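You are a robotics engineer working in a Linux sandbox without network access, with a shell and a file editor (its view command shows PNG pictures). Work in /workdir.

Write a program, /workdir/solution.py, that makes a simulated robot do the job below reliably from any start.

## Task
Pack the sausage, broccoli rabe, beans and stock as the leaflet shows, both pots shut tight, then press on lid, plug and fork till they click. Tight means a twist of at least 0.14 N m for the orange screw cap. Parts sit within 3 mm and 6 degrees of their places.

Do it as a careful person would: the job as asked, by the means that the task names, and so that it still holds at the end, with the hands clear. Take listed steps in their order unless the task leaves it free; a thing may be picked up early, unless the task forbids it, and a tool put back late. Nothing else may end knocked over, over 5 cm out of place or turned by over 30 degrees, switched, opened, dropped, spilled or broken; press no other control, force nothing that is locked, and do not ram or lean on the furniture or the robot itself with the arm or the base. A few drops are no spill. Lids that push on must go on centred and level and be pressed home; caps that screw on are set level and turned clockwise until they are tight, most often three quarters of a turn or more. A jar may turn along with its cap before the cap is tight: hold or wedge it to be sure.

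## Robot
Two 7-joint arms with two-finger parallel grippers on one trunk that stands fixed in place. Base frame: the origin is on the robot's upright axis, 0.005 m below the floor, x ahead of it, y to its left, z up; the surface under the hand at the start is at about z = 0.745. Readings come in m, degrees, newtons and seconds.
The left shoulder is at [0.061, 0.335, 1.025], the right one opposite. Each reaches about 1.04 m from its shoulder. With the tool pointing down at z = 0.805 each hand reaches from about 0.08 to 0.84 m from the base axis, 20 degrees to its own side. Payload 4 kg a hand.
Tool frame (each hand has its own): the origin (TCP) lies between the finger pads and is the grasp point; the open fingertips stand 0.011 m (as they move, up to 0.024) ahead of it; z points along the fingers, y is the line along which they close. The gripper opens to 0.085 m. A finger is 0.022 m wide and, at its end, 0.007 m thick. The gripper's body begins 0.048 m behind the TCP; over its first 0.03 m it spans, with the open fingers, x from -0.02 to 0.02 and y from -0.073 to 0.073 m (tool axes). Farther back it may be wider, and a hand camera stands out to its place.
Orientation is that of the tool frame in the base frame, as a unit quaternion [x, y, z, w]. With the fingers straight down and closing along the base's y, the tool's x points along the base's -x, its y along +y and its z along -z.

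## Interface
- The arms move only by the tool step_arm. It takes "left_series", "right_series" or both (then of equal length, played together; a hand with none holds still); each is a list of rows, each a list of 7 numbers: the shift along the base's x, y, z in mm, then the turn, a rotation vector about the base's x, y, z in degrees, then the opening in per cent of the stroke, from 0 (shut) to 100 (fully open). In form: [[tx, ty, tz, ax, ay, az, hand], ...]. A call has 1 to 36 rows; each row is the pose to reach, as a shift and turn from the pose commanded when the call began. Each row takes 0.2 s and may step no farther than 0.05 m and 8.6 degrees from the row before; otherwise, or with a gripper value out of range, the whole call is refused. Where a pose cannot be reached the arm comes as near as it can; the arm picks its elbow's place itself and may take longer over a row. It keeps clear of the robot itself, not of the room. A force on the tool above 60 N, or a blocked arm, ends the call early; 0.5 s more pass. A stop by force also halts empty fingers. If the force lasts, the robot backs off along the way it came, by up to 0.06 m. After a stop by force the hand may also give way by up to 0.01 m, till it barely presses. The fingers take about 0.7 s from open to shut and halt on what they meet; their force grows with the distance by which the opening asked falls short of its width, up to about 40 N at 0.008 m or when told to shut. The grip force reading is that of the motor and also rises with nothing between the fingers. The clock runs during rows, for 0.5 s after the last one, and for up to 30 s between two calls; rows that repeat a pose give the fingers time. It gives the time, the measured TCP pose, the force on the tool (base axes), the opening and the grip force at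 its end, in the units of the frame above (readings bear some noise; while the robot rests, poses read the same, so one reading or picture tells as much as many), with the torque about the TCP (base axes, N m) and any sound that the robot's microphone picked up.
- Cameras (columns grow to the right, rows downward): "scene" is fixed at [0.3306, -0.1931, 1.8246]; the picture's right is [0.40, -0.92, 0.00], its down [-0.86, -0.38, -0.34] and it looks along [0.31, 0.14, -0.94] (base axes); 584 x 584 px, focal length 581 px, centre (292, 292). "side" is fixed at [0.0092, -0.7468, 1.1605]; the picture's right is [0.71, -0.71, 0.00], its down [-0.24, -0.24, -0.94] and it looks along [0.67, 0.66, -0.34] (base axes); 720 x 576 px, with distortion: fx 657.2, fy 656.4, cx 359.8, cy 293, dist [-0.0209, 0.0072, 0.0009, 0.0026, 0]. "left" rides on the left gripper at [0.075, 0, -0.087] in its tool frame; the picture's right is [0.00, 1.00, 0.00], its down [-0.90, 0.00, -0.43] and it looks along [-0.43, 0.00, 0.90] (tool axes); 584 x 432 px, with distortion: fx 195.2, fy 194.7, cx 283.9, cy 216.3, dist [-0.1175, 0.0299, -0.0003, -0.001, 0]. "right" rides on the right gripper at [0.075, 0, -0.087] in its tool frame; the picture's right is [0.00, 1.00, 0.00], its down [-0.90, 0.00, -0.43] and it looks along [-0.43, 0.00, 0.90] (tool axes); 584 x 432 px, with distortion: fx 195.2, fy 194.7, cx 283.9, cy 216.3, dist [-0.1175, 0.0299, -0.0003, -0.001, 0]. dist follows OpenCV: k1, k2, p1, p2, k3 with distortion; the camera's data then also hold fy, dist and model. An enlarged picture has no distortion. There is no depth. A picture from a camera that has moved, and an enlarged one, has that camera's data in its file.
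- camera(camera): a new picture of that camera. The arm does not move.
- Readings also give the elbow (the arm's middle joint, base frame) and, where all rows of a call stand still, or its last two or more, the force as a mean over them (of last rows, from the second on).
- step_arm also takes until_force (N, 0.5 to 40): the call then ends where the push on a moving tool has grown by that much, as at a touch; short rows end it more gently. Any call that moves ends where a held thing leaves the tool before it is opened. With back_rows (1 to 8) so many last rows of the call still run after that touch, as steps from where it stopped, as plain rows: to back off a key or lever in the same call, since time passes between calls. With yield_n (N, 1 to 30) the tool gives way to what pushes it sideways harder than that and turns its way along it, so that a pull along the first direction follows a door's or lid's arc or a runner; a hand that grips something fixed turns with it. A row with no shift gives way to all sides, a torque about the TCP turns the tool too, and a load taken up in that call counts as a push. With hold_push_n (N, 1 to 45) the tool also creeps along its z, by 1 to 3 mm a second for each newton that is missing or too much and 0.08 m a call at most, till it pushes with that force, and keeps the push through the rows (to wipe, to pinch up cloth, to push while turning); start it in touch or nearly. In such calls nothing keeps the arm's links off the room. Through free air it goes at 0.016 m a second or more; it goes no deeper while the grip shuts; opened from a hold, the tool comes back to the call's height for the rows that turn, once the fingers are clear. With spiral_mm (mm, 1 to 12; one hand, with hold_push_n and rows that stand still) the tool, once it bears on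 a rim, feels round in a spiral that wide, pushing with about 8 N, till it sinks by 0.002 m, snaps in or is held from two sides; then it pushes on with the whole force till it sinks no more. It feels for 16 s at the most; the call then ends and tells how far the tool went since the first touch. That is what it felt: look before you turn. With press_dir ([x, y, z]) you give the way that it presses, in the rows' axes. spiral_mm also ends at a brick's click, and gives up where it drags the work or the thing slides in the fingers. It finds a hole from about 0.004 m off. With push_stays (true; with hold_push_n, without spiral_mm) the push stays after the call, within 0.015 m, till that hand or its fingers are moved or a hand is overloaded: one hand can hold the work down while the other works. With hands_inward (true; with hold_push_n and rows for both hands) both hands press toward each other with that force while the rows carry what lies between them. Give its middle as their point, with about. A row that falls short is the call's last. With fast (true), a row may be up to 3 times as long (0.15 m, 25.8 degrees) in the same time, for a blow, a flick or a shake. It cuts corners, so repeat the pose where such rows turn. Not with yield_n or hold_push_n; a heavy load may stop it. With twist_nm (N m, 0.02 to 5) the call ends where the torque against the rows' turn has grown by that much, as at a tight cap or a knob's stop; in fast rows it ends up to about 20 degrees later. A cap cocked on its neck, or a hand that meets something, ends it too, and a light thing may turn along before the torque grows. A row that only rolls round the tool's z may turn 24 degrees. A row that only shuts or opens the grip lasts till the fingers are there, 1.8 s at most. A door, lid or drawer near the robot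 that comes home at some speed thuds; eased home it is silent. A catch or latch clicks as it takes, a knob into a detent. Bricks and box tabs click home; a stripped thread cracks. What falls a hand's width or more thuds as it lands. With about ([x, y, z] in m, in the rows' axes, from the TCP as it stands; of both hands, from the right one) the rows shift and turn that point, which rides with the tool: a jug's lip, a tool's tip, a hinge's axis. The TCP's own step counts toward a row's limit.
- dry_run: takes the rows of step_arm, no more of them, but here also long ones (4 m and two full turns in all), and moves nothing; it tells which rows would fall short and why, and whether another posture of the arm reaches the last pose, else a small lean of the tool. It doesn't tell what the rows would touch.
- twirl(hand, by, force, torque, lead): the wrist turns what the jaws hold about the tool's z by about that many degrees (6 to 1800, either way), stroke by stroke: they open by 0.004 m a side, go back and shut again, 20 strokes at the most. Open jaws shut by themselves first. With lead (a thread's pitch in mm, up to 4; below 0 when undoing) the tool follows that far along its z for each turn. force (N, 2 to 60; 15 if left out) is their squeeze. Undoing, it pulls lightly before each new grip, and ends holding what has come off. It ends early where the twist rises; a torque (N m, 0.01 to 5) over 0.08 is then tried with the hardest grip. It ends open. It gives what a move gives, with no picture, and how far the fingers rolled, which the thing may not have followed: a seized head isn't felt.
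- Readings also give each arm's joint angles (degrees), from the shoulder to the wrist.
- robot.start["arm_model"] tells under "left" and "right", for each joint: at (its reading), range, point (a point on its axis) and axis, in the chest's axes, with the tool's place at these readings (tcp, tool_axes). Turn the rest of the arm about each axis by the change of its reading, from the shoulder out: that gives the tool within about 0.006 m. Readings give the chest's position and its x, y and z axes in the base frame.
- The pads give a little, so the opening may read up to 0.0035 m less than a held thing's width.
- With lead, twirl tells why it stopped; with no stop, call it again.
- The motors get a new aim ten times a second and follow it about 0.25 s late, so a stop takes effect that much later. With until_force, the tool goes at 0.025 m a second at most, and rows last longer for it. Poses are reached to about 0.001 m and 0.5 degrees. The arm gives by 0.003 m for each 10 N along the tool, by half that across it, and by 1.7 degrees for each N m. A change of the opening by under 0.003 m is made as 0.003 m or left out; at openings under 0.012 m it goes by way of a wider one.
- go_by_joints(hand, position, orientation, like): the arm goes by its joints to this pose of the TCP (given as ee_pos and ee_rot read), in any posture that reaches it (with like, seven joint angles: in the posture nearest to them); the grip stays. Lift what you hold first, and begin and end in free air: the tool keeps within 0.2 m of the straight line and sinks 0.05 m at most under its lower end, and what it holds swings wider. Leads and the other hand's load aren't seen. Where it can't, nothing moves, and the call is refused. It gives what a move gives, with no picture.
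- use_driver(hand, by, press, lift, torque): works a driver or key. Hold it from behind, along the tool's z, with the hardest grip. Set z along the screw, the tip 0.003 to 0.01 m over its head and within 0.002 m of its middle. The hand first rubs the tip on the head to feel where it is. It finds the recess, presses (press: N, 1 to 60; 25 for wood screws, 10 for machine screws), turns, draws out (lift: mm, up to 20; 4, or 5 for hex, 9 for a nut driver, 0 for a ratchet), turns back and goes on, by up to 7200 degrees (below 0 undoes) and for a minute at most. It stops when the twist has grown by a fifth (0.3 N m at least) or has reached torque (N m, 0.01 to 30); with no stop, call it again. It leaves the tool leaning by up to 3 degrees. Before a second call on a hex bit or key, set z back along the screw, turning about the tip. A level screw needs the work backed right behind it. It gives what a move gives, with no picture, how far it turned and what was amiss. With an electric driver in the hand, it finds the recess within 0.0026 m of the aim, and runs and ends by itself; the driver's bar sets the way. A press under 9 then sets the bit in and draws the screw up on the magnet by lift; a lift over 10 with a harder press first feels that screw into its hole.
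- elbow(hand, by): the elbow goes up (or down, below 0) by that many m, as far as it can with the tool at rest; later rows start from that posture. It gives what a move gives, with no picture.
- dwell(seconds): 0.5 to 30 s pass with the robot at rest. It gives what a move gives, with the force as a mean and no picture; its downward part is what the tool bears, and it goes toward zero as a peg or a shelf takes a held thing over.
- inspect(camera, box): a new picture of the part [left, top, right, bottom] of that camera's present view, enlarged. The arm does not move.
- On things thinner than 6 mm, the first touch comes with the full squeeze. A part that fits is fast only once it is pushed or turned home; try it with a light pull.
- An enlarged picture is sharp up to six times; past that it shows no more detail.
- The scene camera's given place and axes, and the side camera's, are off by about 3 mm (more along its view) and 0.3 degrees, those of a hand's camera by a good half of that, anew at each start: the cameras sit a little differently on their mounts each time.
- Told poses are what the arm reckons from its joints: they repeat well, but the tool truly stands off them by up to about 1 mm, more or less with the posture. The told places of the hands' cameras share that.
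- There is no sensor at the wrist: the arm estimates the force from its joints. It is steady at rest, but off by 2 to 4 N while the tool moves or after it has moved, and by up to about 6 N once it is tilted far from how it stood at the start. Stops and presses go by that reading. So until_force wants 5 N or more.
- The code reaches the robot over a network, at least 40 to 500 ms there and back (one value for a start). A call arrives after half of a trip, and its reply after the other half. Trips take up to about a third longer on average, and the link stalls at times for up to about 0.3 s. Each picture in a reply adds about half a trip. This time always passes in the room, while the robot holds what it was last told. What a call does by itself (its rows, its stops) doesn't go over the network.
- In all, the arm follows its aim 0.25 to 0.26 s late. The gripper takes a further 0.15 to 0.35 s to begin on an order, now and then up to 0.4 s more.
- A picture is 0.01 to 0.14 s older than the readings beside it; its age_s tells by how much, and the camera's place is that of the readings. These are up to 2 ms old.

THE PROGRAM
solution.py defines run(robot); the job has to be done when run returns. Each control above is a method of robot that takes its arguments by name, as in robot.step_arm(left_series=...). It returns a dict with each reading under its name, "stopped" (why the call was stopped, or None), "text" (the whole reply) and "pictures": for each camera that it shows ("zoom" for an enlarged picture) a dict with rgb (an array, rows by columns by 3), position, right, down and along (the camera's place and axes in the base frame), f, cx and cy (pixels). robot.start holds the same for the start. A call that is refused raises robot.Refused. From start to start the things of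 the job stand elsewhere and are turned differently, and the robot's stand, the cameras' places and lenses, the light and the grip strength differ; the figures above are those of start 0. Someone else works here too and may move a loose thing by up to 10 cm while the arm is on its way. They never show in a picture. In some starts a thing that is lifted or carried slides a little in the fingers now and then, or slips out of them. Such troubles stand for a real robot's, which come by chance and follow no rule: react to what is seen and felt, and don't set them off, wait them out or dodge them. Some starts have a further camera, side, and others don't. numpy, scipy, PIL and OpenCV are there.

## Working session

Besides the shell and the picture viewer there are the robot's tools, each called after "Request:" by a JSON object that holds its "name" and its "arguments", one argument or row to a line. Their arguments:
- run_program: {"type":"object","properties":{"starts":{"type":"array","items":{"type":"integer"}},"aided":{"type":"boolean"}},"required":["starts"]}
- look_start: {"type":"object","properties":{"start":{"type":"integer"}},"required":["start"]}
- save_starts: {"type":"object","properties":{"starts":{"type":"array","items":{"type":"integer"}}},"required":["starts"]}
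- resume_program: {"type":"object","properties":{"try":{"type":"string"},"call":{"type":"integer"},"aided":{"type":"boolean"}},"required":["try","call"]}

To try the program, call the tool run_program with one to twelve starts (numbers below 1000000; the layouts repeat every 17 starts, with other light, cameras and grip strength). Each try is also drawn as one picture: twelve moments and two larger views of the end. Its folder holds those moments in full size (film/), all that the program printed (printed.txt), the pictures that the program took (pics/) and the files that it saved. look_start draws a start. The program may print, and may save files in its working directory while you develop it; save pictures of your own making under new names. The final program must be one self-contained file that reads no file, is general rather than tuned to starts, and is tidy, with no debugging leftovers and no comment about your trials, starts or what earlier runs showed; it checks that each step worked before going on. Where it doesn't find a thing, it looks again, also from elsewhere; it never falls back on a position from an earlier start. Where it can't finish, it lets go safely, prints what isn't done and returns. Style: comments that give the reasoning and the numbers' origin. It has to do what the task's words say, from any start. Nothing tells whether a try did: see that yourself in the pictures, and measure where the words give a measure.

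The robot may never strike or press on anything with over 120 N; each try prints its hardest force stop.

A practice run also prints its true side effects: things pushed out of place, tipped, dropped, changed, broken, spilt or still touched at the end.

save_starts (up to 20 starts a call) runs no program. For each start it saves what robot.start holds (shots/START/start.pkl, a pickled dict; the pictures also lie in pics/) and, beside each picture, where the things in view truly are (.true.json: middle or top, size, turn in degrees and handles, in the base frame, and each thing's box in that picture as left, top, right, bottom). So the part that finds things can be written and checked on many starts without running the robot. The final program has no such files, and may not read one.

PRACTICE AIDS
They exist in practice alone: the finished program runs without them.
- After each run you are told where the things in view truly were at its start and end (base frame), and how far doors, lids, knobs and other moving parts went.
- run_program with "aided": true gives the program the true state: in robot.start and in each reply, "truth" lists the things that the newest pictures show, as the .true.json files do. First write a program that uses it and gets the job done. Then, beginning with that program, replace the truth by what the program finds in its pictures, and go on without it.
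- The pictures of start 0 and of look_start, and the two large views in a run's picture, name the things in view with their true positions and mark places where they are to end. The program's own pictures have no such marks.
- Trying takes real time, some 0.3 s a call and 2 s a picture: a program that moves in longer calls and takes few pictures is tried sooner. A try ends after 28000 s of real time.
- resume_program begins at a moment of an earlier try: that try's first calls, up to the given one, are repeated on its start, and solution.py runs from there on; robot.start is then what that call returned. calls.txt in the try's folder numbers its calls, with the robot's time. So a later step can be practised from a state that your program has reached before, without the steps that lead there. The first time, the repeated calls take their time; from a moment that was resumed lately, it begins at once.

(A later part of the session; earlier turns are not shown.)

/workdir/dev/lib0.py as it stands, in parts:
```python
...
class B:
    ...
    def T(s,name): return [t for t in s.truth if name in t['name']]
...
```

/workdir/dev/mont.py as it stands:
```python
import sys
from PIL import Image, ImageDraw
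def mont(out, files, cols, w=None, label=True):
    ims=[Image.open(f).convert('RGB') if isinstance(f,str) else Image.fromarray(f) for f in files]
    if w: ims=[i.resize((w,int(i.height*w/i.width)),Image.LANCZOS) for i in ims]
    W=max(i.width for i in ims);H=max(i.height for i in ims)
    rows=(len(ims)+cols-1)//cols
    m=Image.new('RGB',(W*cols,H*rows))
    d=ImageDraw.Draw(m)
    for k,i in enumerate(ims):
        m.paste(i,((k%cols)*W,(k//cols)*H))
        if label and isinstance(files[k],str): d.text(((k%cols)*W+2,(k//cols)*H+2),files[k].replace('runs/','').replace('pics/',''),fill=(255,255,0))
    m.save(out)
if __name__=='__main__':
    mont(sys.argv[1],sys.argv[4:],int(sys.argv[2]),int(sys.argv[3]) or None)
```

Request:
{"name": "run_program", "arguments": {
  "starts": [0],
  "aided": true
}}

```text
start 0: the program ran to its end; ended at 71 s after 61 calls; force stops 0; side effects: none; picture: runs/003_start0/film.png
truly, at the start (base frame, m): supper box middle [0.692, -0.08, 0.773], turned -100.0 degrees; divider middle [0.549, 0.041, 0.773], turned -12.0 degrees; divider middle [0.588, 0.033, 0.773], turned -12.0 degrees; browned sausage middle [0.505, -0.4, 0.758], turned 122.0 degrees; broccoli rabe bundle middle [0.789, -0.318, 0.763], turned -110.0 degrees; browned sausage middle [0.48, -0.261, 0.758], turned -158.0 degrees; broccoli rabe bundle middle [0.576, -0.307, 0.771], turned -67.0 degrees; browned sausage middle [0.76, -0.256, 0.77], turned 173.0 degrees; broccoli rabe bundle middle [0.764, -0.436, 0.764], turned 152.0 degrees; white bean pot middle [0.534, -0.101, 0.763], turned -109.0 degrees; chicken stock pot middle [0.49, -0.181, 0.767], turned -43.0 degrees; green pot lid middle [0.497, -0.307, 0.753], turned -100.0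 degrees; orange screw cap middle [0.45, -0.377, 0.753], turned -98.0 degrees; box lid middle [0.778, 0.177, 0.762], turned -10.0 degrees; vent plug middle [0.489, 0.036, 0.755], turned -122.0 degrees; travel fork middle [0.555, 0.33, 0.752], turned -86.0 degrees
truly, at the end (base frame, m): supper box middle [0.692, -0.08, 0.773], turned -100.0 degrees; divider middle [0.549, 0.041, 0.773], turned -12.0 degrees; divider middle [0.588, 0.033, 0.773], turned -12.0 degrees; browned sausage middle [0.505, -0.4, 0.758], turned 122.0 degrees; broccoli rabe bundle middle [0.789, -0.318, 0.763], turned -110.0 degrees; browned sausage middle [0.48, -0.261, 0.758], turned -158.0 degrees; broccoli rabe bundle middle [0.576, -0.307, 0.771], turned -67.0 degrees; browned sausage middle [0.76, -0.256, 0.77], turned 173.0 degrees; broccoli rabe bundle middle [0.764, -0.436, 0.764], turned 152.0 degrees; white bean pot middle [0.534, -0.101, 0.763], turned -109.0 degrees; chicken stock pot middle [0.49, -0.181, 0.767], turned -43.0 degrees; green pot lid middle [0.497, -0.307, 0.753], turned -100.0 degrees; orange screw cap middle [0.45, -0.377, 0.753], turned -98.0 degrees; box lid middle [0.778, 0.177, 0.762], turned -10.0 degrees; vent plug middle [0.489, 0.036, 0.755], turned -122.0 degrees; travel fork middle [0.555, 0.33, 0.752], turned -86.0 degrees
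0.176, 0.056], 'yaw': -100.0, 'tilt': 0, 'foot_top_z': [0.745, 0.801]}, {'name': 'divider', 'centre': [0.549, 0.041, 0.773], 'size': [0.004, 0.168, 0.046], 'yaw': -12.0, 'tilt': 0, 'foot_top_z': [0.75, 0.796]}, {'name': 'divider', 'centre': [0.588, 0.033, 0.773], 'size': [0.004, 0.168, 0.046], 'yaw': -12.0, 'tilt': 0, 'foot_top_z': [0.75, 0.796]}, {'name': 'browned sausage', 'centre': [0.505, -0.4, 0.758], 'size': [0.095, 0.025, 0.025], 'yaw': 122.0, 'tilt': 135, 'foot_top_z': [0.74, 0.775]}, {'name': 'broccoli rabe bundle', 'centre': [0.789, -0.318, 0.763], 'size': [0.04, 0.04, 0.028], 'yaw': -110.0, 'tilt': 18, 'foot_top_z': [0.742, 0.784]}, {'name': 'browned sausage', 'centre': [0.48, -0.261, 0.758], 'size': [0.095, 0.025, 0.025], 'yaw': -158.0, 'tilt': 0, 'foot_top_z': [0.745, 0.77]}, {'name': 'broccoli rabe bundle', 'centre': [0.576, -0.307, 0.771], 'size': [0.04, 0.04, 0.028], 'yaw': -67.0, 'tilt': 0, 'foot_top_z': [0.757, 0.785]}, {'name': 'browned sausage', 'centre': [0.76, -0.256, 0.77], 'size': [0.095, 0.025, 0.025], 'yaw': 173.0, 'tilt': 0, 'foot_top_z': [0.757, 0.782]}, {'name': 'broccoli rabe bundle', 'centre': [0.764, -0.436, 0.764], 'size': [0.04, 0.04, 0.028], 'yaw': 152.0, 'tilt': 32, 'foot_top_z': [0.739, 0.789]}, {'name': 'white bean pot', 'centre': [0.534, -0.101, 0.763], 'size': [0.051, 0.051, 0.036], 'yaw': -109.0, 'tilt': 0, 'foot_top_z': [0.745, 0.781]}, {'name': 'chicken stock pot', 'centre': [0.49, -0.181, 0.767], 'size': [0.042, 0.042, 0.044], 'yaw': -43.0, 'tilt': 0, 'foot_top_z': [0.745, 0.789]}, {'name': 'green pot lid', 'centre': [0.497, -0.307, 0.753], 'size': [0.058, 0.057, 0.015], 'yaw': -100.0, 'tilt': 0, 'foot_top_z': [0.745, 0.76]}, {'name': 'orange screw cap', 'centre': [0.45, -0.377, 0.753], 'size': [0.042, 0.042, 0.015], 'yaw': -98.0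, 'tilt': 0, 'foot_top_z': [0.745, 0.76]}, {'name': 'box lid', 'centre': [0.778, 0.177, 0.762], 'size': [0.259, 0.183, 0.034], 'yaw': -10.0, 'tilt': 0, 'foot_top_z': [0.745, 0.779]}, {'name': 'vent plug', 'centre': [0.489, 0.036, 0.755], 'size': [0.018, 0.018, 0.02], 'yaw': -122.0, 'tilt': 0, 'foot_top_z': [0.745, 0.765]}, {'name': 'travel fork', 'centre': [0.555, 0.33, 0.752], 'size': [0.14, 0.022, 0.013], 'yaw': -86.0, 'tilt': 0, 'foot_top_z': [0.745, 0.758]}], 'pictures': {}}
 right t 70.8 p [ 399.3 -379.9 1000.5] psi 44.9 tilt 0.2 F [0.9, -0.3, 0.6] M [0.05, 0.07, 0.01] gap 0.0405 0.0 J [13, 8, 24, 108, -3, 65, 58]  ["right joints allow a turn about the tool's z of: [300.0, -120.0]"]
```

```bash
cd /workdir; ls runs runs/*/ ; cat $(ls -d runs/* | tail -1)/printed.txt | head -c 6000
```

```text
runs:
002_start0
003_start0

runs/002_start0/:
calls.txt
film
film.png
pics
printed.txt
solution.py

runs/003_start0/:
calls.txt
film
film.png
log.pkl
pics
printed.txt
solution.py
1.7358856201171875 dict_keys(['stopped', 'text', 'time_s', 'left_ee_pos', 'left_ee_rot', 'left_wrist_force', 'left_moment', 'left_finger_gap', 'left_gripper_force', 'left_joint angles', 'left_elbow', 'right_ee_pos', 'right_ee_rot', 'right_wrist_force', 'right_moment', 'right_finger_gap', 'right_gripper_force', 'right_joint angles', 'right_elbow', "left joints allow a turn about the tool's z of", 'chest position', 'chest axes', 'truth', 'pictures']) <class 'dict'> [] time_s: 3.0
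left_ee_pos: [0.4494, 0.4009, 1.0007]
left_ee_rot: [0.709, -0.705, 0.001, 0.001]
left_wrist_force: [-0.6, 0.2, 0.5]
left_moment: [0.13, -0.04, -0.02]
left_finger_gap: 0.0852
left_gripper_force: 0.1
left_joint angles: [-16.5, 14.9, -7.4, 98.0, 1.8, 67.3, 98.2]
left_elbow: [0.1619, 0.3659, 1.4322]
right_ee_pos: [0.5268, -0.4597, 1.0537]
right_ee_rot: [0.0, 1.0, 0.0, 0.002]
right_wrist_force: [0.0, -0.4, 0.4]
right_moment: [0.1, -0.1, -0.01]
right_finger_gap: 0.0852
right_gripper_force: 0.0
right_joint angles: [17.1, 30.9, 57.4, 75.5, -25.8, 86.8, -142.3]
right_elbow: [0.2739, -0.2729, 1.383]
left joints allow a turn about the tool's z of: [80.0, -290.0]
chest position: [-0.0001, -0.0001, 1.0247]
chest axes: [[1.0, 0.0, 0.0], [0.0, 1.0, 0.0], [0.0, 0.0, 1.0]] [0.4494, 0.4009, 1.0007] [0.709, -0.705, 0.001, 0.001] 16
 left t 3.0 p [ 449.4  400.9 1000.7] psi -89.7 tilt 0.2 F [-0.6, 0.2, 0.5] M [0.13, -0.04, -0.02] gap 0.0852 0.1 J [-16, 15, -7, 98, 2, 67, 98]  ["left joints allow a turn about the tool's z of: [80.0, -290.0]"]
 right t 6.1 p [691.5 -80.7 949.5] psi -100.0 tilt 0.2 F [0.0, -1.1, -0.1] M [0.13, -0.07, -0.16] gap 0.0852 0.1 J [28, 60, 31, 27, -27, 96, -114]  ["right joints allow a turn about the tool's z of: [60.0, -300.0]"]
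 right t 7.2 p [692.6 -79.3 900.2] psi -100.0 tilt 0.2 F [0.2, -1.6, 0.3] M [0.22, 0.01, -0.05] gap 0.0852 0.1 J [29, 62, 31, 34, -27, 88, -113]  ["right joints allow a turn about the tool's z of: [70.0, -300.0]"]
 right t 10.7 p [691.9 -80.8 900.6] psi -9.9 tilt 0.4 F [-0.3, -1.4, -0.8] M [0.24, -0.09, -0.13] gap 0.0852 0.0 J [26, 61, 19, 34, -16, 87, -26]  ["right joints allow a turn about the tool's z of: [160.0, -210.0]"]
 right t 14.1 p [692.3 -79.6 899.7] psi 80.2 tilt 0.5 F [1.3, -0.5, -0.4] M [0.0, 0.21, -0.16] gap 0.0852 0.0 J [22, 61, 4, 33, -4, 86, 60]  ["right joints allow a turn about the tool's z of: [250.0, -120.0]"]
dict_keys(['stopped', 'text', '1.47 times; it has an f, cx and cy of its own', 'truth', 'pictures']) 1.47 times; it has an f, cx and cy of its own {'position': array([ 0.7057, -0.0051,  0.9857]), 'right': array([ 0.985 , -0.1721, -0.007 ]), 'down': array([-0.1527, -0.8914,  0.4266]), 'along': array([-0.0797, -0.4191, -0.9045]), 'f': 287.7, 'cx': 291.3, 'cy': 252.6, 'age_s': 0.107}
 right t 17.6 p [641.2 -14.3 870.5] psi -10.4 tilt 0.2 F [0.5, -1.1, -0.3] M [0.18, 0.04, -0.06] gap 0.0852 0.0 J [36, 58, 21, 46, -18, 79, -31]  ["right joints allow a turn about the tool's z of: [160.0, -230.0]"]
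 right t 18.8 p [614.1 -10.  869.4] psi -10.1 tilt 0.0 F [1.0, -1.6, 0.5] M [0.3, -0.08, 0.02] gap 0.0852 0.1 J [38, 54, 21, 54, -17, 74, -31]  ["right joints allow a turn about the tool's z of: [160.0, -230.0]"]
 right t 20.4 p [630.3 -76.8 870.4] psi -9.9 tilt 0.1 F [1.5, -0.3, -1.0] M [-0.01, 0.29, -0.11] gap 0.0852 0.1 J [32, 52, 20, 59, -17, 72, -24]  ["right joints allow a turn about the tool's z of: [170.0, -230.0]"]
 right t 21.6 p [603.2 -72.4 869.6] psi -9.9 tilt 0.1 F [1.2, -0.7, -0.8] M [0.09, 0.25, -0.18] gap 0.0852 0.2 J [35, 49, 20, 66, -16, 68, -25]  ["right joints allow a turn about the tool's z of: [170.0, -240.0]"]
 right t 23.0 p [ 619.3 -135.8  870.5] psi -9.8 tilt 0.3 F [1.8, -0.3, -0.5] M [0.07, 0.23, -0.04] gap 0.0852 0.2 J [29, 48, 21, 68, -17, 67, -18]  ["right joints allow a turn about the tool's z of: [180.0, -230.0]"]
 right t 24.2 p [ 592.8 -132.7  869.7] psi -10.4 tilt 0.5 F [1.1, -1.6, -0.5] M [0.29, 0.15, -0.15] gap 0.0852 0.0 J [32, 44, 21, 76, -17, 62, -19]  ["right joints allow a turn about the tool's z of: [180.0, -240.0]"]
 right t 27.2 p [ 534.  -100.3  872.9] psi -90.2 tilt 0.3 F [0.6, 0.0, 0.1] M [-0.01, 0.08, -0.02] gap 0.0852 0.1 J [49, 43, 42, 86, -31, 63, -91]  ["right joints allow a turn about the tool's z of: [100.0, -330.0]"]
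 right t 29.6 p [ 490.5 -181.2  877.7] psi -89.8 tilt 0.4 F [1.1, -0.3, 0.1] M [0.06, 0.18, -0.08] gap 0.0852 0.0 J [47, 35, 43, 100, -29, 56, -82]  ["right joints allow a turn about the tool's z of: [120.0, -340.0]"]
 right t 31.6 p [ 497.3 -307.1  862.2] psi -89.8 tilt 0.6 F [0.5, -0.7, 0.0] M [0.04, 0.17, -0.02] gap 0.0852 0.1 J [32, 35, 43, 104, -29, 52, -65]  ["right joints allow a turn about the tool's z of: [140.0, -330.0]"]
 right t 33.5 p [ 449.6 -376.2  863. ] psi -90.1 tilt 0.1 F [1.4, -0.4, -0.8] M [0.11, 0.22, -0.04] gap 0.0852 0.0 J [24, 30, 43, 113, -28, 48, -55]  ["right joints allow a turn about the tool's z of: [160.0, -320.0]"]
 right t 35.7 p [ 575.8 -307.1  880.4] psi -89.7 tilt 0.2 F [0.1, -0.8, -0.7] M [0.09, -0.08, 0.04] gap 0.0852 0.0 J [26, 41, 41, 87, -29, 62, -68]  ["right joints allow a turn about the tool's z of: [130.0, -310.0]"]
 right t 37.7 p [ 480.4 -261.1  868.8] psi -90.3 tilt 0.4 F [1.2, -1.0, -0.1] M [0.12, 0.05, -0.06] gap 0.0852 0.2 J [39, 33, 44, 107, -29, 51, -71]  ["right joints allow a turn about the tool's z of: [140.0, -340.0]"]
 right t 41.5 p [ 400.8 -499.8  999.3] psi -90.2 tilt 0.3 F [0.8, -0.7, -0.4] M [0.04, 0.04, 0.08] gap 0.0852 0.1 J [14, 16, 53, 102, -14, 68, -47]  ["right joints allow a turn about the tool's z of: [180.0, -240.0]"]
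 left t 45.0 p [757.3 190.2 905.1] psi -99.3 tilt 0.3 F [0.3, 0.6, 1.3] M [0.07, 0.26, 0.01] gap 0.0852 0.1 J [11, 75, -6, 1, 6, 104, 88]  ['left hand out of reach, approached as far as the arm can: row 11 (row 11: joint 4 at its end (1 is at the shoulder); short by 0.026 m and 1.0 degrees)', "left joints allow a turn about the tool's z of: [80.0, -260.0]"]
 left t 47.7 p [759.3 187.3 903.9] psi -81.1 tilt 0.6 F [-0.3
```

```bash
cd /workdir; R=runs/003_start0; tail -c +6000 $R/printed.txt | sed "s/'truth'.*//" | cut -c1-700; ls $R/pics/*zoom.png | wc -l; python3 dev/mont.py tmp/a.png 3 0 $(ls $R/pics/*zoom.png | head -9);  python3 dev/mont.py tmp/b.png 4 440 $(ls $R/pics/*zoom.png | sed -n 10,21p); python3 dev/mont.py tmp/c.png 4 440 $(ls $R/pics/*zoom.png | sed -n 22,40p)
```

```text
3, 1.1, -0.2] M [-0.19, 0.04, -0.13] gap 0.0852 0.1 J [12, 74, 1, 2, -1, 103, 70]  ['left hand out of reach, approached as far as the arm can: row 3 (row 3: joint 4 at its end (1 is at the shoulder); short by 0.003 m and 4.0 degrees)', "left joints allow a turn about the tool's z of: [100.0, -240.0]"]
 left t 51.4 p [761.3 185.4 901.7] psi -38.7 tilt 1.2 F [-1.0, 0.3, 0.8] M [-0.1, 0.03, -0.08] gap 0.0852 0.1 J [12, 74, 22, 1, -21, 104, 27]  ['left hand out of reach, approached as far as the arm can: row 6 (row 6: joint 4 at its end (1 is at the shoulder); short by 0.003 m and 4.0 degrees)', "left joints allow a turn about the tool's z of: [140.0, -200.0]"]
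 left t 60.6 p [554.4 331.2 861.9] psi -0.2 tilt 0.3 F [0.4, 1.8, 1.5] M [-0.27, 0.25, 0.01] gap 0.0852 0.1 J [30, 44, 52, 94, -39, 62, 33]  ["left joints allow a turn about the tool's z of: [220.0, -230.0]"]
 left t 64.1 p [489.2  34.6 865.5] psi -89.7 tilt 0.0 F [-0.2, 0.8, 1.3] M [-0.06, 0.15, -0.06] gap 0.0852 0.0 J [52, 41, 30, 87, -23, 58, 74]  ["left joints allow a turn about the tool's z of: [160.0, -280.0]"]
{'stopped': None, 'text': 'every row is in reach', 'every row is in reach': '', 
{'stopped': None, 'text': 'left hand would fall short: row 2 (row 2: joint 4 at its end (1 is at the shoulder); short by 0.371 m and 0.0 degrees; no clear posture reaches the last pose from here)', 'left hand would fall short': 'row 2 (row 2: joint 4 at its end (1 is at the shoulder); short by 0.371 m and 0.0 degrees; no clear posture reaches the last pose from here)', 
 right t 70.8 p [ 399.3 -379.9 1000.5] psi 44.9 tilt 0.2 F [0.9, -0.3, 0.6] M [0.05, 0.07, 0.01] gap 0.0405 0.0 J [13, 8, 24, 108, -3, 65, 58]  ["right joints allow a turn about the tool's z of: [300.0, -120.0]"]
32
```

View /workdir/tmp/a.png

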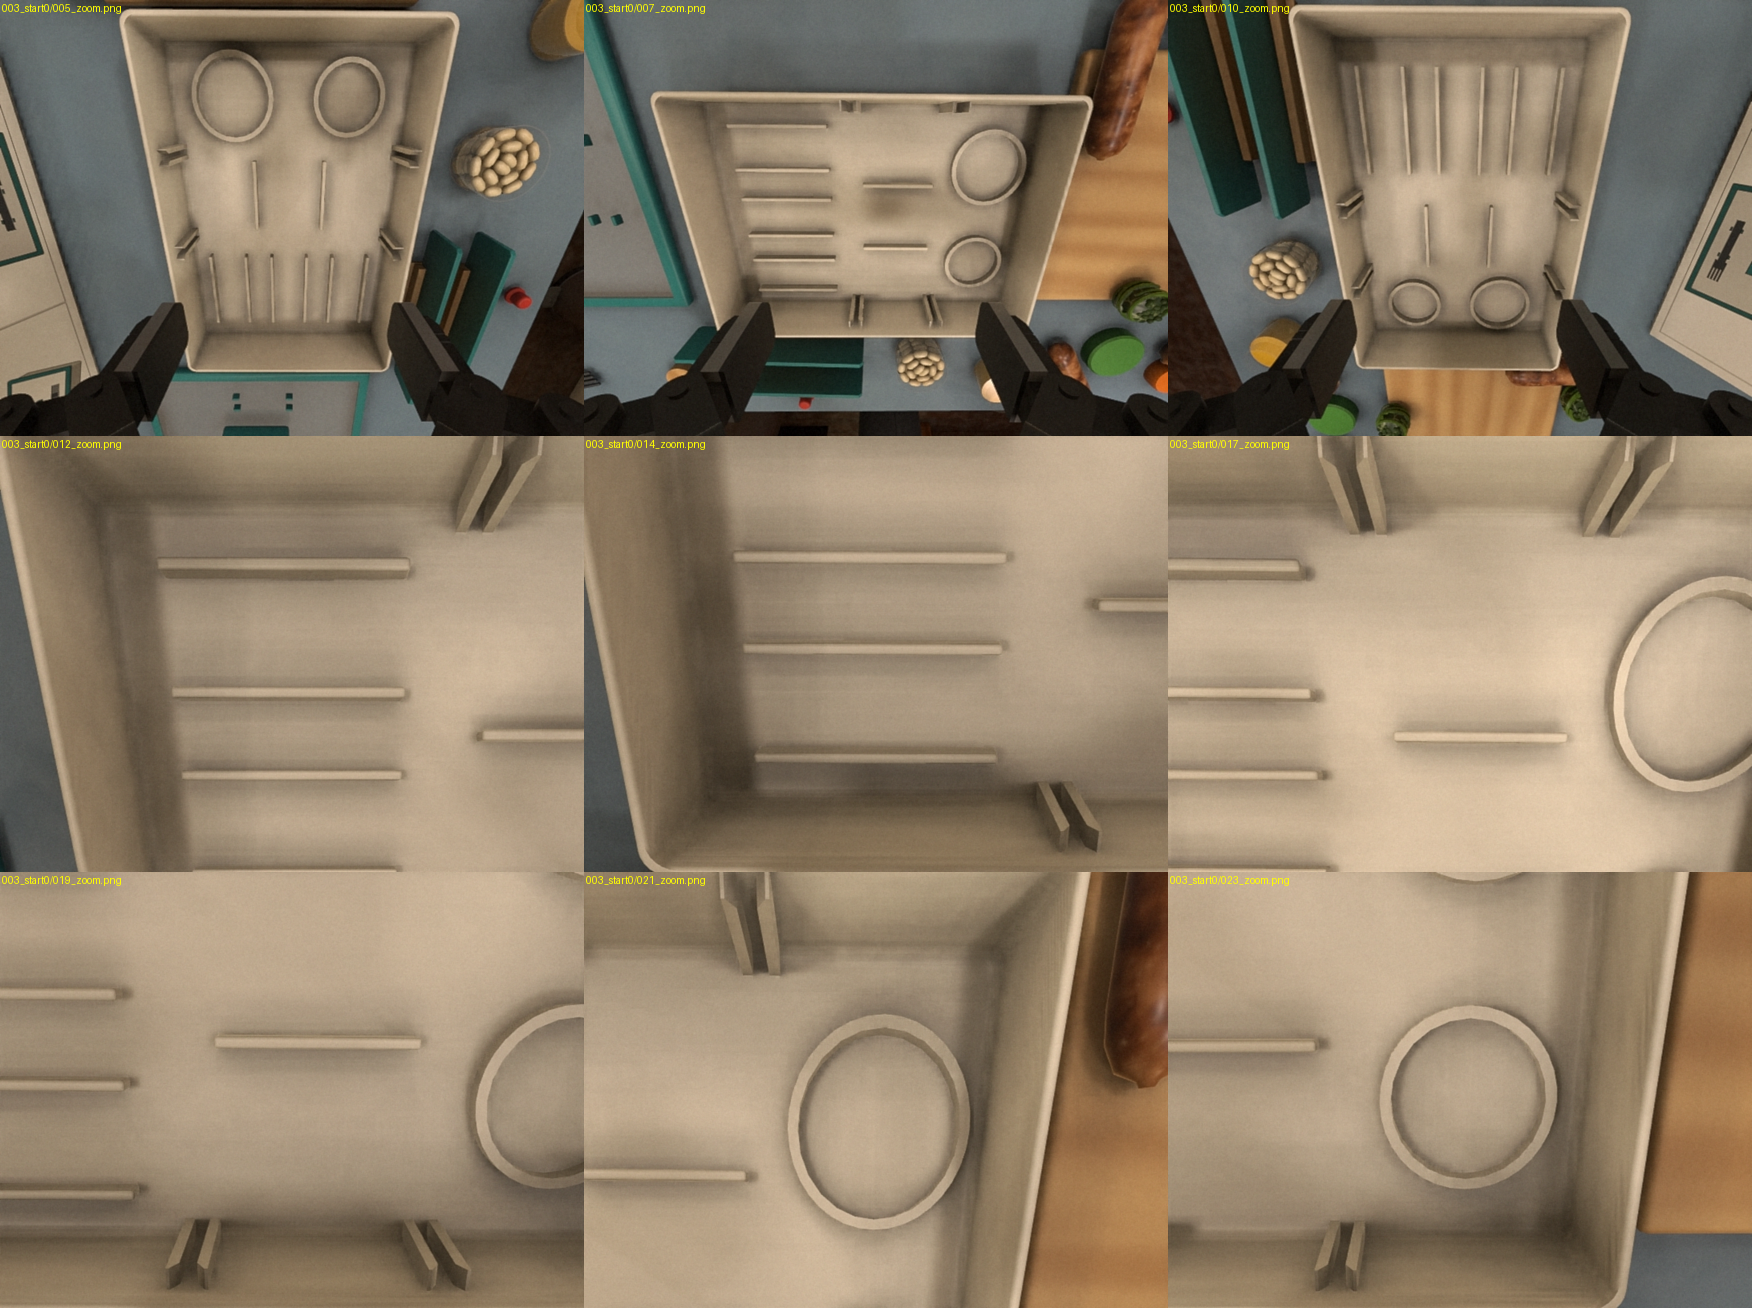

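View /workdir/tmp/b.png

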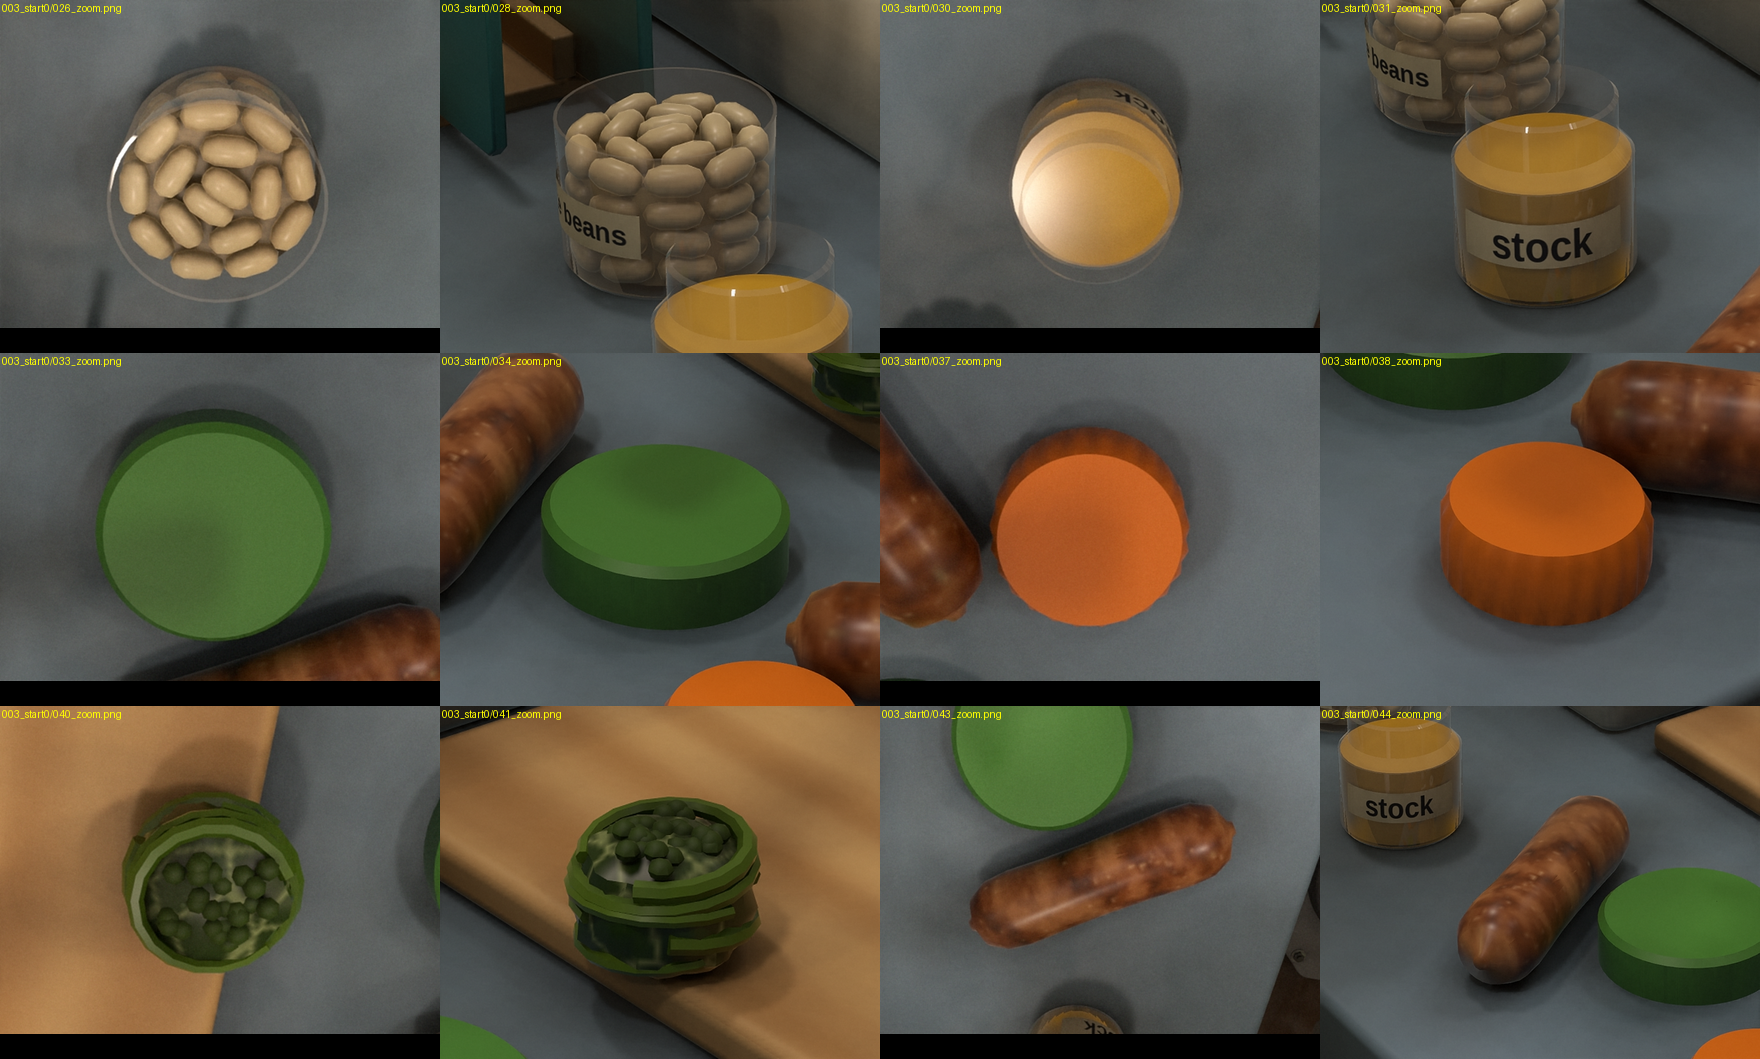

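View /workdir/tmp/c.png

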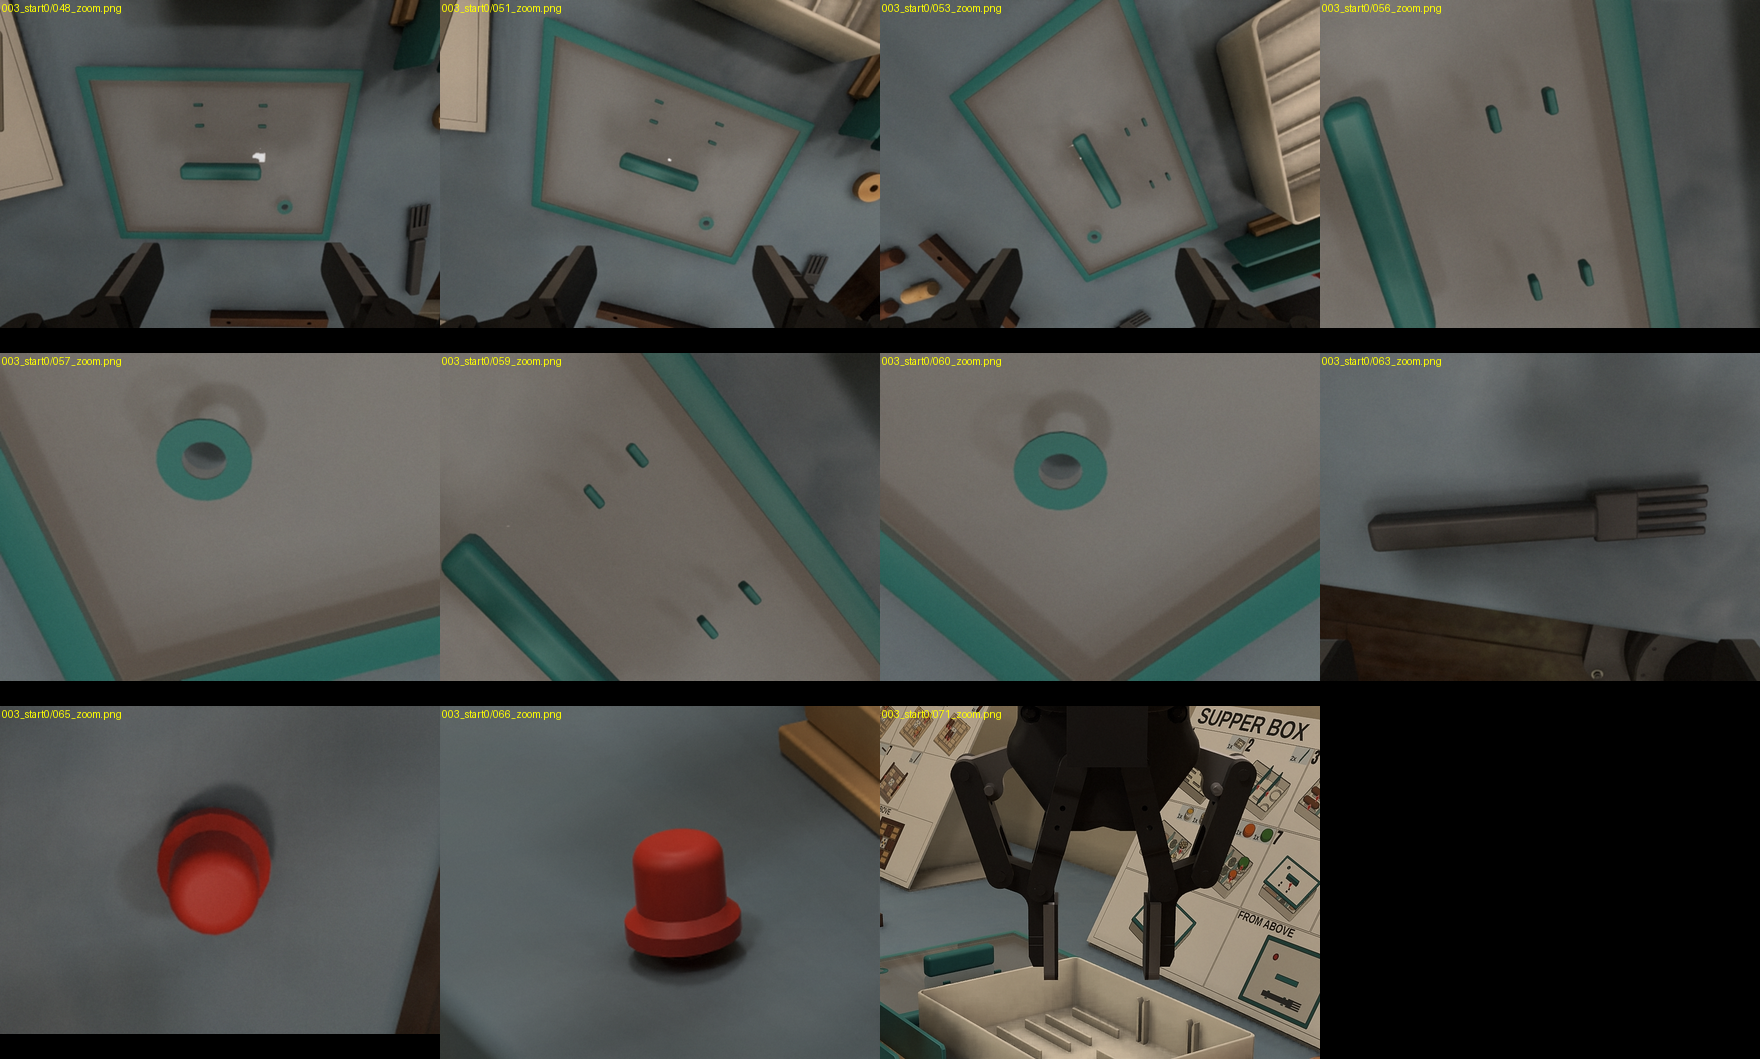

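```bash
cd /workdir; cat > dev/meas.py <<'E'
import pickle,numpy as np,cv2
from scipy.spatial.transform import Rotation as Rot
from scipy.optimize import least_squares
from scipy.ndimage import map_coordinates,gaussian_filter
L=pickle.load(open('runs/003_start0/log.pkl','rb'))
def Rz(a): return Rot.from_euler('z',a,degrees=True).as_matrix()
def proj(P,X,cor=np.zeros(6)):
    A=np.array([P['right'],P['down'],P['along']]);q=(X-np.array(P['position'])*1000)@A.T
    q=(q-cor[:3])@Rot.from_rotvec(cor[3:],degrees=True).as_matrix()
    return q[...,:2]/q[...,2:]*P['f']+[P['cx']-.5,P['cy']-.5]
def ortho(P,c,yaw,z,xr,yr,s,cor=np.zeros(6),grid=10):
    xs=np.arange(xr[0],xr[1],1/s);ys=np.arange(yr[1],yr[0],-1/s)
    X,Y=np.meshgrid(xs,ys);W=np.stack([X,Y,0*X+z],-1)@Rz(yaw).T+c
    uv=proj(P,W,cor).astype(np.float32)
    im=cv2.remap(P['rgb'],uv[...,0],uv[...,1],cv2.INTER_CUBIC)
    if grid:
        for x in range(int(np.ceil(xr[0]/grid))*grid,int(xr[1]),grid):
            for y in range(int(np.ceil(yr[0]/grid))*grid,int(yr[1]),grid):
                cv2.circle(im,(int((x-xr[0])*s),int((yr[1]-y)*s)),2 if x%50==0 and y%50==0 else 1,(255,0,0),-1)
    return im
def seg(a,b,n): 
    a=np.array(a,float);b=np.array(b,float);t=np.linspace(0,1,n)[:,None];return a+t*(b-a),np.tile((b-a)/np.linalg.norm(b-a),(n,1))
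def circ(c,r,n,sg=1):
    a=np.linspace(0,2*np.pi,n,endpoint=False);return np.array(c)+r*np.stack([np.cos(a),np.sin(a),0*a],1),sg*np.stack([-np.sin(a),np.cos(a),0*a],1)
def fit(views,model,par,c,yaw,chan,fixed=(),rngs=(5,3,1.2,.8,.8),cor0=np.zeros(6),w=1):
    names=[k for k in par if k not in fixed];x=np.r_[c,yaw,cor0,[par[k] for k in names],np.zeros(3*len(views))]
    nn=len(names)
    def world(x,i):
        p=dict(par);p.update(zip(names,x[10:10+nn]));m=model(p);X=np.vstack([a for a,b in m]);T=np.vstack([b for a,b in m])
        return X@Rz(x[3]).T+x[:3]+x[10+nn+3*i:13+nn+3*i],T@Rz(x[3]).T
    for rng in rngs:
        obs=[]
        for i,P in enumerate(views):
            g=gaussian_filter(chan(P['rgb'].astype(float)),.8);X,T=world(x,i);u=proj(P,X,x[4:10]);t=proj(P,X+T*.1,x[4:10])-u;t/=np.linalg.norm(t,axis=1)[:,None];n=np.stack([-t[:,1],t[:,0]],1)
            sc=P['f']/np.linalg.norm(X-np.array(P['position'])*1000,axis=1)
            s=np.linspace(-1,1,61)[None]*rng*sc[:,None];q=u[:,None]+s[...,None]*n[:,None]
            f=lambda q:map_coordinates(g,[q[...,1],q[...,0]],order=3,mode='nearest')
            d=f(q-n[:,None]*.7)-f(q+n[:,None]*.7);k=d.argmax(1);ok=(k>0)&(k<60)&(d.max(1)>3)&(u>5).all(1)&(u<[g.shape[1]-5,g.shape[0]-5]).all(1)&(map_coordinates(P['rgb'].mean(2),[u[:,1],u[:,0]],order=1)>40)
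            obs.append((ok,q[np.arange(len(k)),k],n,sc))
        def res(x):
            r=[]
            for i,(P,(ok,q,n,sc)) in enumerate(zip(views,obs)):
                r.append((((proj(P,world(x,i)[0],x[4:10])-q)*n).sum(1)/sc)[ok])
            return np.r_[np.concatenate(r),w*(x[4:7]-cor0[:3])/2*.2,w*(x[7:10]-cor0[3:])/.2*.2,x[10+nn:]/.3*.4]
        o=least_squares(res,x,loss='soft_l1',f_scale=.15);x=o.x
    print('med res',np.median(abs(o.fun)),len(o.fun),'pose',x[:4].round(2),'cor',x[4:10].round(2));print(dict(zip(names,x[10:10+nn].round(2).tolist())));print(x[10+nn:].round(2))
    return x
if __name__=='__main__':
    V=[l[2] for l in L if l[0] in('box','boxpart')]
    def rim(p):
        a,b,z=p['a'],p['b'],56
        return [seg([-118,-b,z],[118,-b,z],40),seg([a,-80,z],[a,80,z],30),seg([118,b,z],[-118,b,z],40),seg([-a,80,z],[-a,-80,z],30)]
    x=fit(V,rim,dict(a=126,b=88),[692,-80,745],-100,lambda a:a.mean(2))
    x=fit(V,rim,dict(a=126,b=88),[692,-80,745],-100,lambda a:a.mean(2),fixed='ab')
    ims=[ortho(P,x[:3],x[3],8,(-135,135),(-95,95),3.3,x[4:10]) for P in V[:3]]
    cv2.imwrite('tmp/a.png',np.hstack([ims[0],ims[2]])[...,::-1])
E
python3 dev/meas.py
```

```text
med res 0.05285563303100086 456 pose [ 692.06  -79.06  745.43 -100.18] cor [ 0.49  0.16  0.09  0.04  0.22 -0.06]
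{'a': 125.69, 'b': 87.72}
[ 0.01  0.   -0.05  0.01  0.06 -0.   -0.01  0.01  0.07  0.    0.01  0.01
 -0.01 -0.06 -0.03  0.    0.    0.    0.   -0.    0.   -0.01 -0.11  0.03
  0.01  0.06 -0.02]
med res 0.053766240288525245 455 pose [ 692.05  -79.05  744.91 -100.18] cor [ 0.53  0.07 -0.01  0.05  0.21 -0.06]
{}
[ 0.01 -0.01 -0.02 -0.01  0.07  0.03  0.01  0.01  0.08 -0.01 -0.03 -0.01
 -0.02 -0.13 -0.04 -0.    0.   -0.    0.    0.    0.   -0.01 -0.04  0.01
  0.02  0.15 -0.03]
```

View /workdir/tmp/a.png

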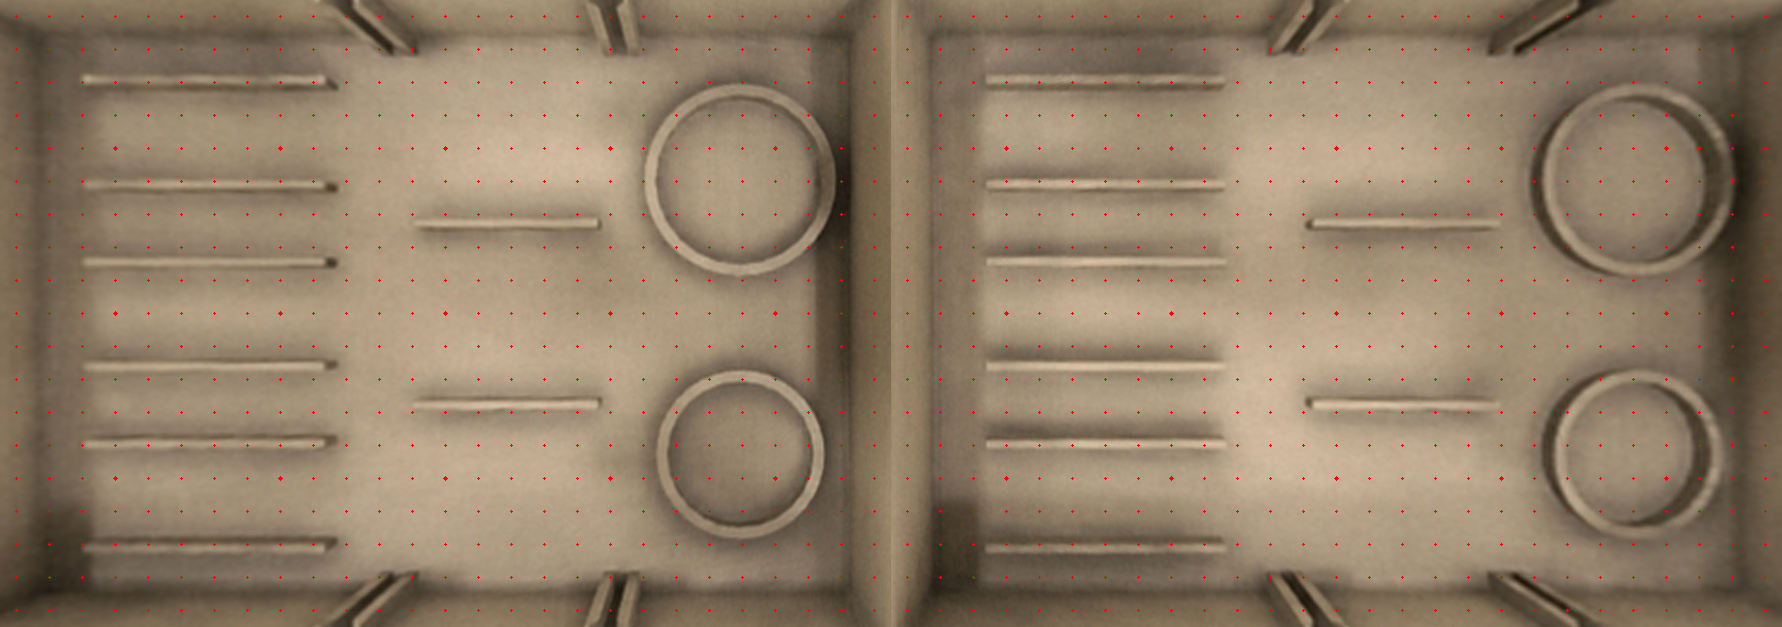

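```bash
cd /workdir; cat > dev/meas2.py <<'E'
import sys;sys.path.insert(0,'dev')
from meas import *
import json
V=[l[2] for l in L if l[0] in('box','boxpart')]
def rect(a,b,z,n=30,sg=1,cx=0,cy=0,m=8):
    s=[seg([cx-a+m,cy-b,z],[cx+a-m,cy-b,z],n),seg([cx+a,cy-b+m,z],[cx+a,cy+b-m,z],n),seg([cx+a-m,cy+b,z],[cx-a+m,cy+b,z],n),seg([cx-a,cy+b-m,z],[cx-a,cy-b+m,z],n)]
    return [(p,t*sg) for p,t in s]
def bar(x0,x1,y,w,z): return [seg([x0,y-w,z],[x1,y-w,z],8),seg([x1,y+w,z],[x0,y+w,z],8)]
def model(p):
    m=rect(125.7,87.7,55.7)+rect(p['ia'],p['ib'],55.7,sg=-1)
    for y in(-1,0,1):
        for s in(-1,1): m+=bar(-104,-40,y*p['pitch']+s*p['half'],p['w'],p['zr'])
    for s in(-1,1): m+=bar(-4,44,s*p['rib'],p['w'],p['zb'])
    m+=[circ([p['bx'],p['by'],p['zc']],p['bo'],40),circ([p['bx'],p['by'],p['zc']],p['bi'],40,-1),circ([p['sx'],p['sy'],p['zc']],p['so'],40),circ([p['sx'],p['sy'],p['zc']],p['si'],40,-1)]
    return m
x=fit(V,model,dict(ia=123.5,ib=85.5,pitch=54,half=15.5,w=1,zr=11,rib=27,zb=11,bx=89,by=40,bo=29,bi=26,sx=89,sy=-42,so=25,si=22,zc=11),[692.05,-79.05,745.7],-100.18,lambda a:a.mean(2),rngs=(1.3,1,.8,.7,.6),cor0=np.array([.5,.1,0,.05,.2,-.06]))
c,yaw,cor=x[:3],x[3],x[4:10]
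def plane(P,o,ex,ey,xr,yr,s,cor,g=5):
    X,Y=np.meshgrid(np.arange(xr[0],xr[1],1/s),np.arange(yr[1],yr[0],-1/s));uv=proj(P,o+X[...,None]*ex+Y[...,None]*ey,cor).astype(np.float32)
    im=cv2.remap(P['rgb'],uv[...,0],uv[...,1],cv2.INTER_CUBIC);im=np.clip(im*(230/np.percentile(im,99.5)),0,255).astype(np.uint8)
    for x in range(int(np.ceil(xr[0]/g))*g,int(xr[1]),g):
        for y in range(int(np.ceil(yr[0]/g))*g,int(yr[1]),g):
            cv2.circle(im,(int((x-xr[0])*s),int((yr[1]-y)*s)),1,(255,0,255),-1)
            if y%10==0: cv2.putText(im,str(y),(0,int((yr[1]-y)*s)+4),0,.4,(0,255,255))
        if x%10==0: cv2.putText(im,str(x),(int((x-xr[0])*s)-8,10),0,.4,(0,255,255))
    return im
R=Rz(yaw);Z=np.array([0,0,1.])
row1=[plane(V[i],c+R@[0,y,0],R[:,0],Z,(-30,70),(-5,60),6,cor) for i,y in((6,-76.5),(5,76.5))]+[plane(V[6],c+Z*3,R[:,0],R[:,1],(-30,70),(-115,-50),6,cor)]
VL=[l[2] for l in L if l[0] in('lid','clips','hole')]
teal=lambda a:(a[...,1]-a[...,0])/(a[...,1]+a[...,0]+1)*300
def lid(p): return rect(129.3,91.3,p['zo'])+rect(p['ia'],p['ib'],p['zi'],sg=-1)+[circ([p['hx'],p['hy'],p['zh']],p['ro'],24),circ([p['hx'],p['hy'],p['zh']],p['ri'],16,-1)]
y=fit(VL,lid,dict(zo=12,ia=119,ib=81,zi=14,hx=-80,hy=45,zh=14,ro=9.5,ri=4.3),[778,177,745],-10,teal)
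row2=[plane(VL[i],y[:3]+Z*z,Rz(y[3])[:,0],Rz(y[3])[:,1],(-50,50),(-65,15),6,y[4:10]) for i,z in((3,20),(5,20),(0,30))]
row3=[]
T={t['name']:t for t in json.load(open('shots/0/pics/000_scene.true.json'))['things']}
for tag,n,s in(('bean','white bean pot',6),('stock','chicken stock pot',6),('green','green pot lid',6),('orange','orange screw cap',6),('plug','vent plug',12)):
    P=[l[2] for l in L if l[0]==tag and l[1]=='side'][0];o=np.array(T[n]['centre'])*1000;o[2]=745;d=o-P['position']*1000;e=np.cross(d,Z);e/=np.linalg.norm(e);print(tag,np.degrees(np.arctan2(-d[2],np.hypot(*d[:2]))))
    row3.append(plane(P,o,e,Z,(-180//s,180//s),(-120//s,360//s),s,np.zeros(6)))
cv2.imwrite('tmp/a.png',np.vstack([np.hstack(r)[:,:1800] for r in(row1,row2,row3)])[...,::-1])
E
python3 dev/meas2.py
```

```text
med res 0.08056944337039271 2118 pose [ 692.    -78.98  745.53 -100.18] cor [ 0.78 -0.27  0.08 -0.06  0.16 -0.08]
{'ia': 123.15, 'ib': 85.21, 'pitch': 53.86, 'half': 15.46, 'w': 1.17, 'zr': 12.8, 'rib': 26.97, 'zb': 12.94, 'bx': 88.8, 'by': 39.99, 'bo': 28.42, 'bi': 25.2, 'sx': 88.77, 'sy': -41.82, 'so': 24.96, 'si': 21.73, 'zc': 11.3}
[ 0.03 -0.07  0.06  0.1  -0.01  0.22  0.07  0.03  0.24  0.02  0.07 -0.43
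 -0.14 -0.01 -0.16 -0.12 -0.02 -0.18 -0.01  0.24 -0.04  0.25 -0.35 -0.02
 -0.28  0.02  0.19]
med res 0.07979257771371533 852 pose [  777.85   177.   -6702.13    -9.82] cor [ 1.25 -0.37  0.04 -0.1  -0.13 -0.11]
{'zo': 7457.63, 'ia': 118.54, 'ib': 80.54, 'zi': 7459.64, 'hx': -97.43, 'hy': 43.86, 'zh': 7460.01, 'ro': 23.3, 'ri': 18.8}
[ 0.01  0.02  0.04  0.04 -0.06 -0.05 -0.15 -0.18 -0.37 -0.   -0.02  0.
  0.18  0.19  0.   -0.01 -0.03  0.   -0.05  0.11  0.42]
bean 26.533385762735012
stock 29.23137661173798
green 32.31836449321544
orange 35.834459636741315
plug 24.348873209816926
```

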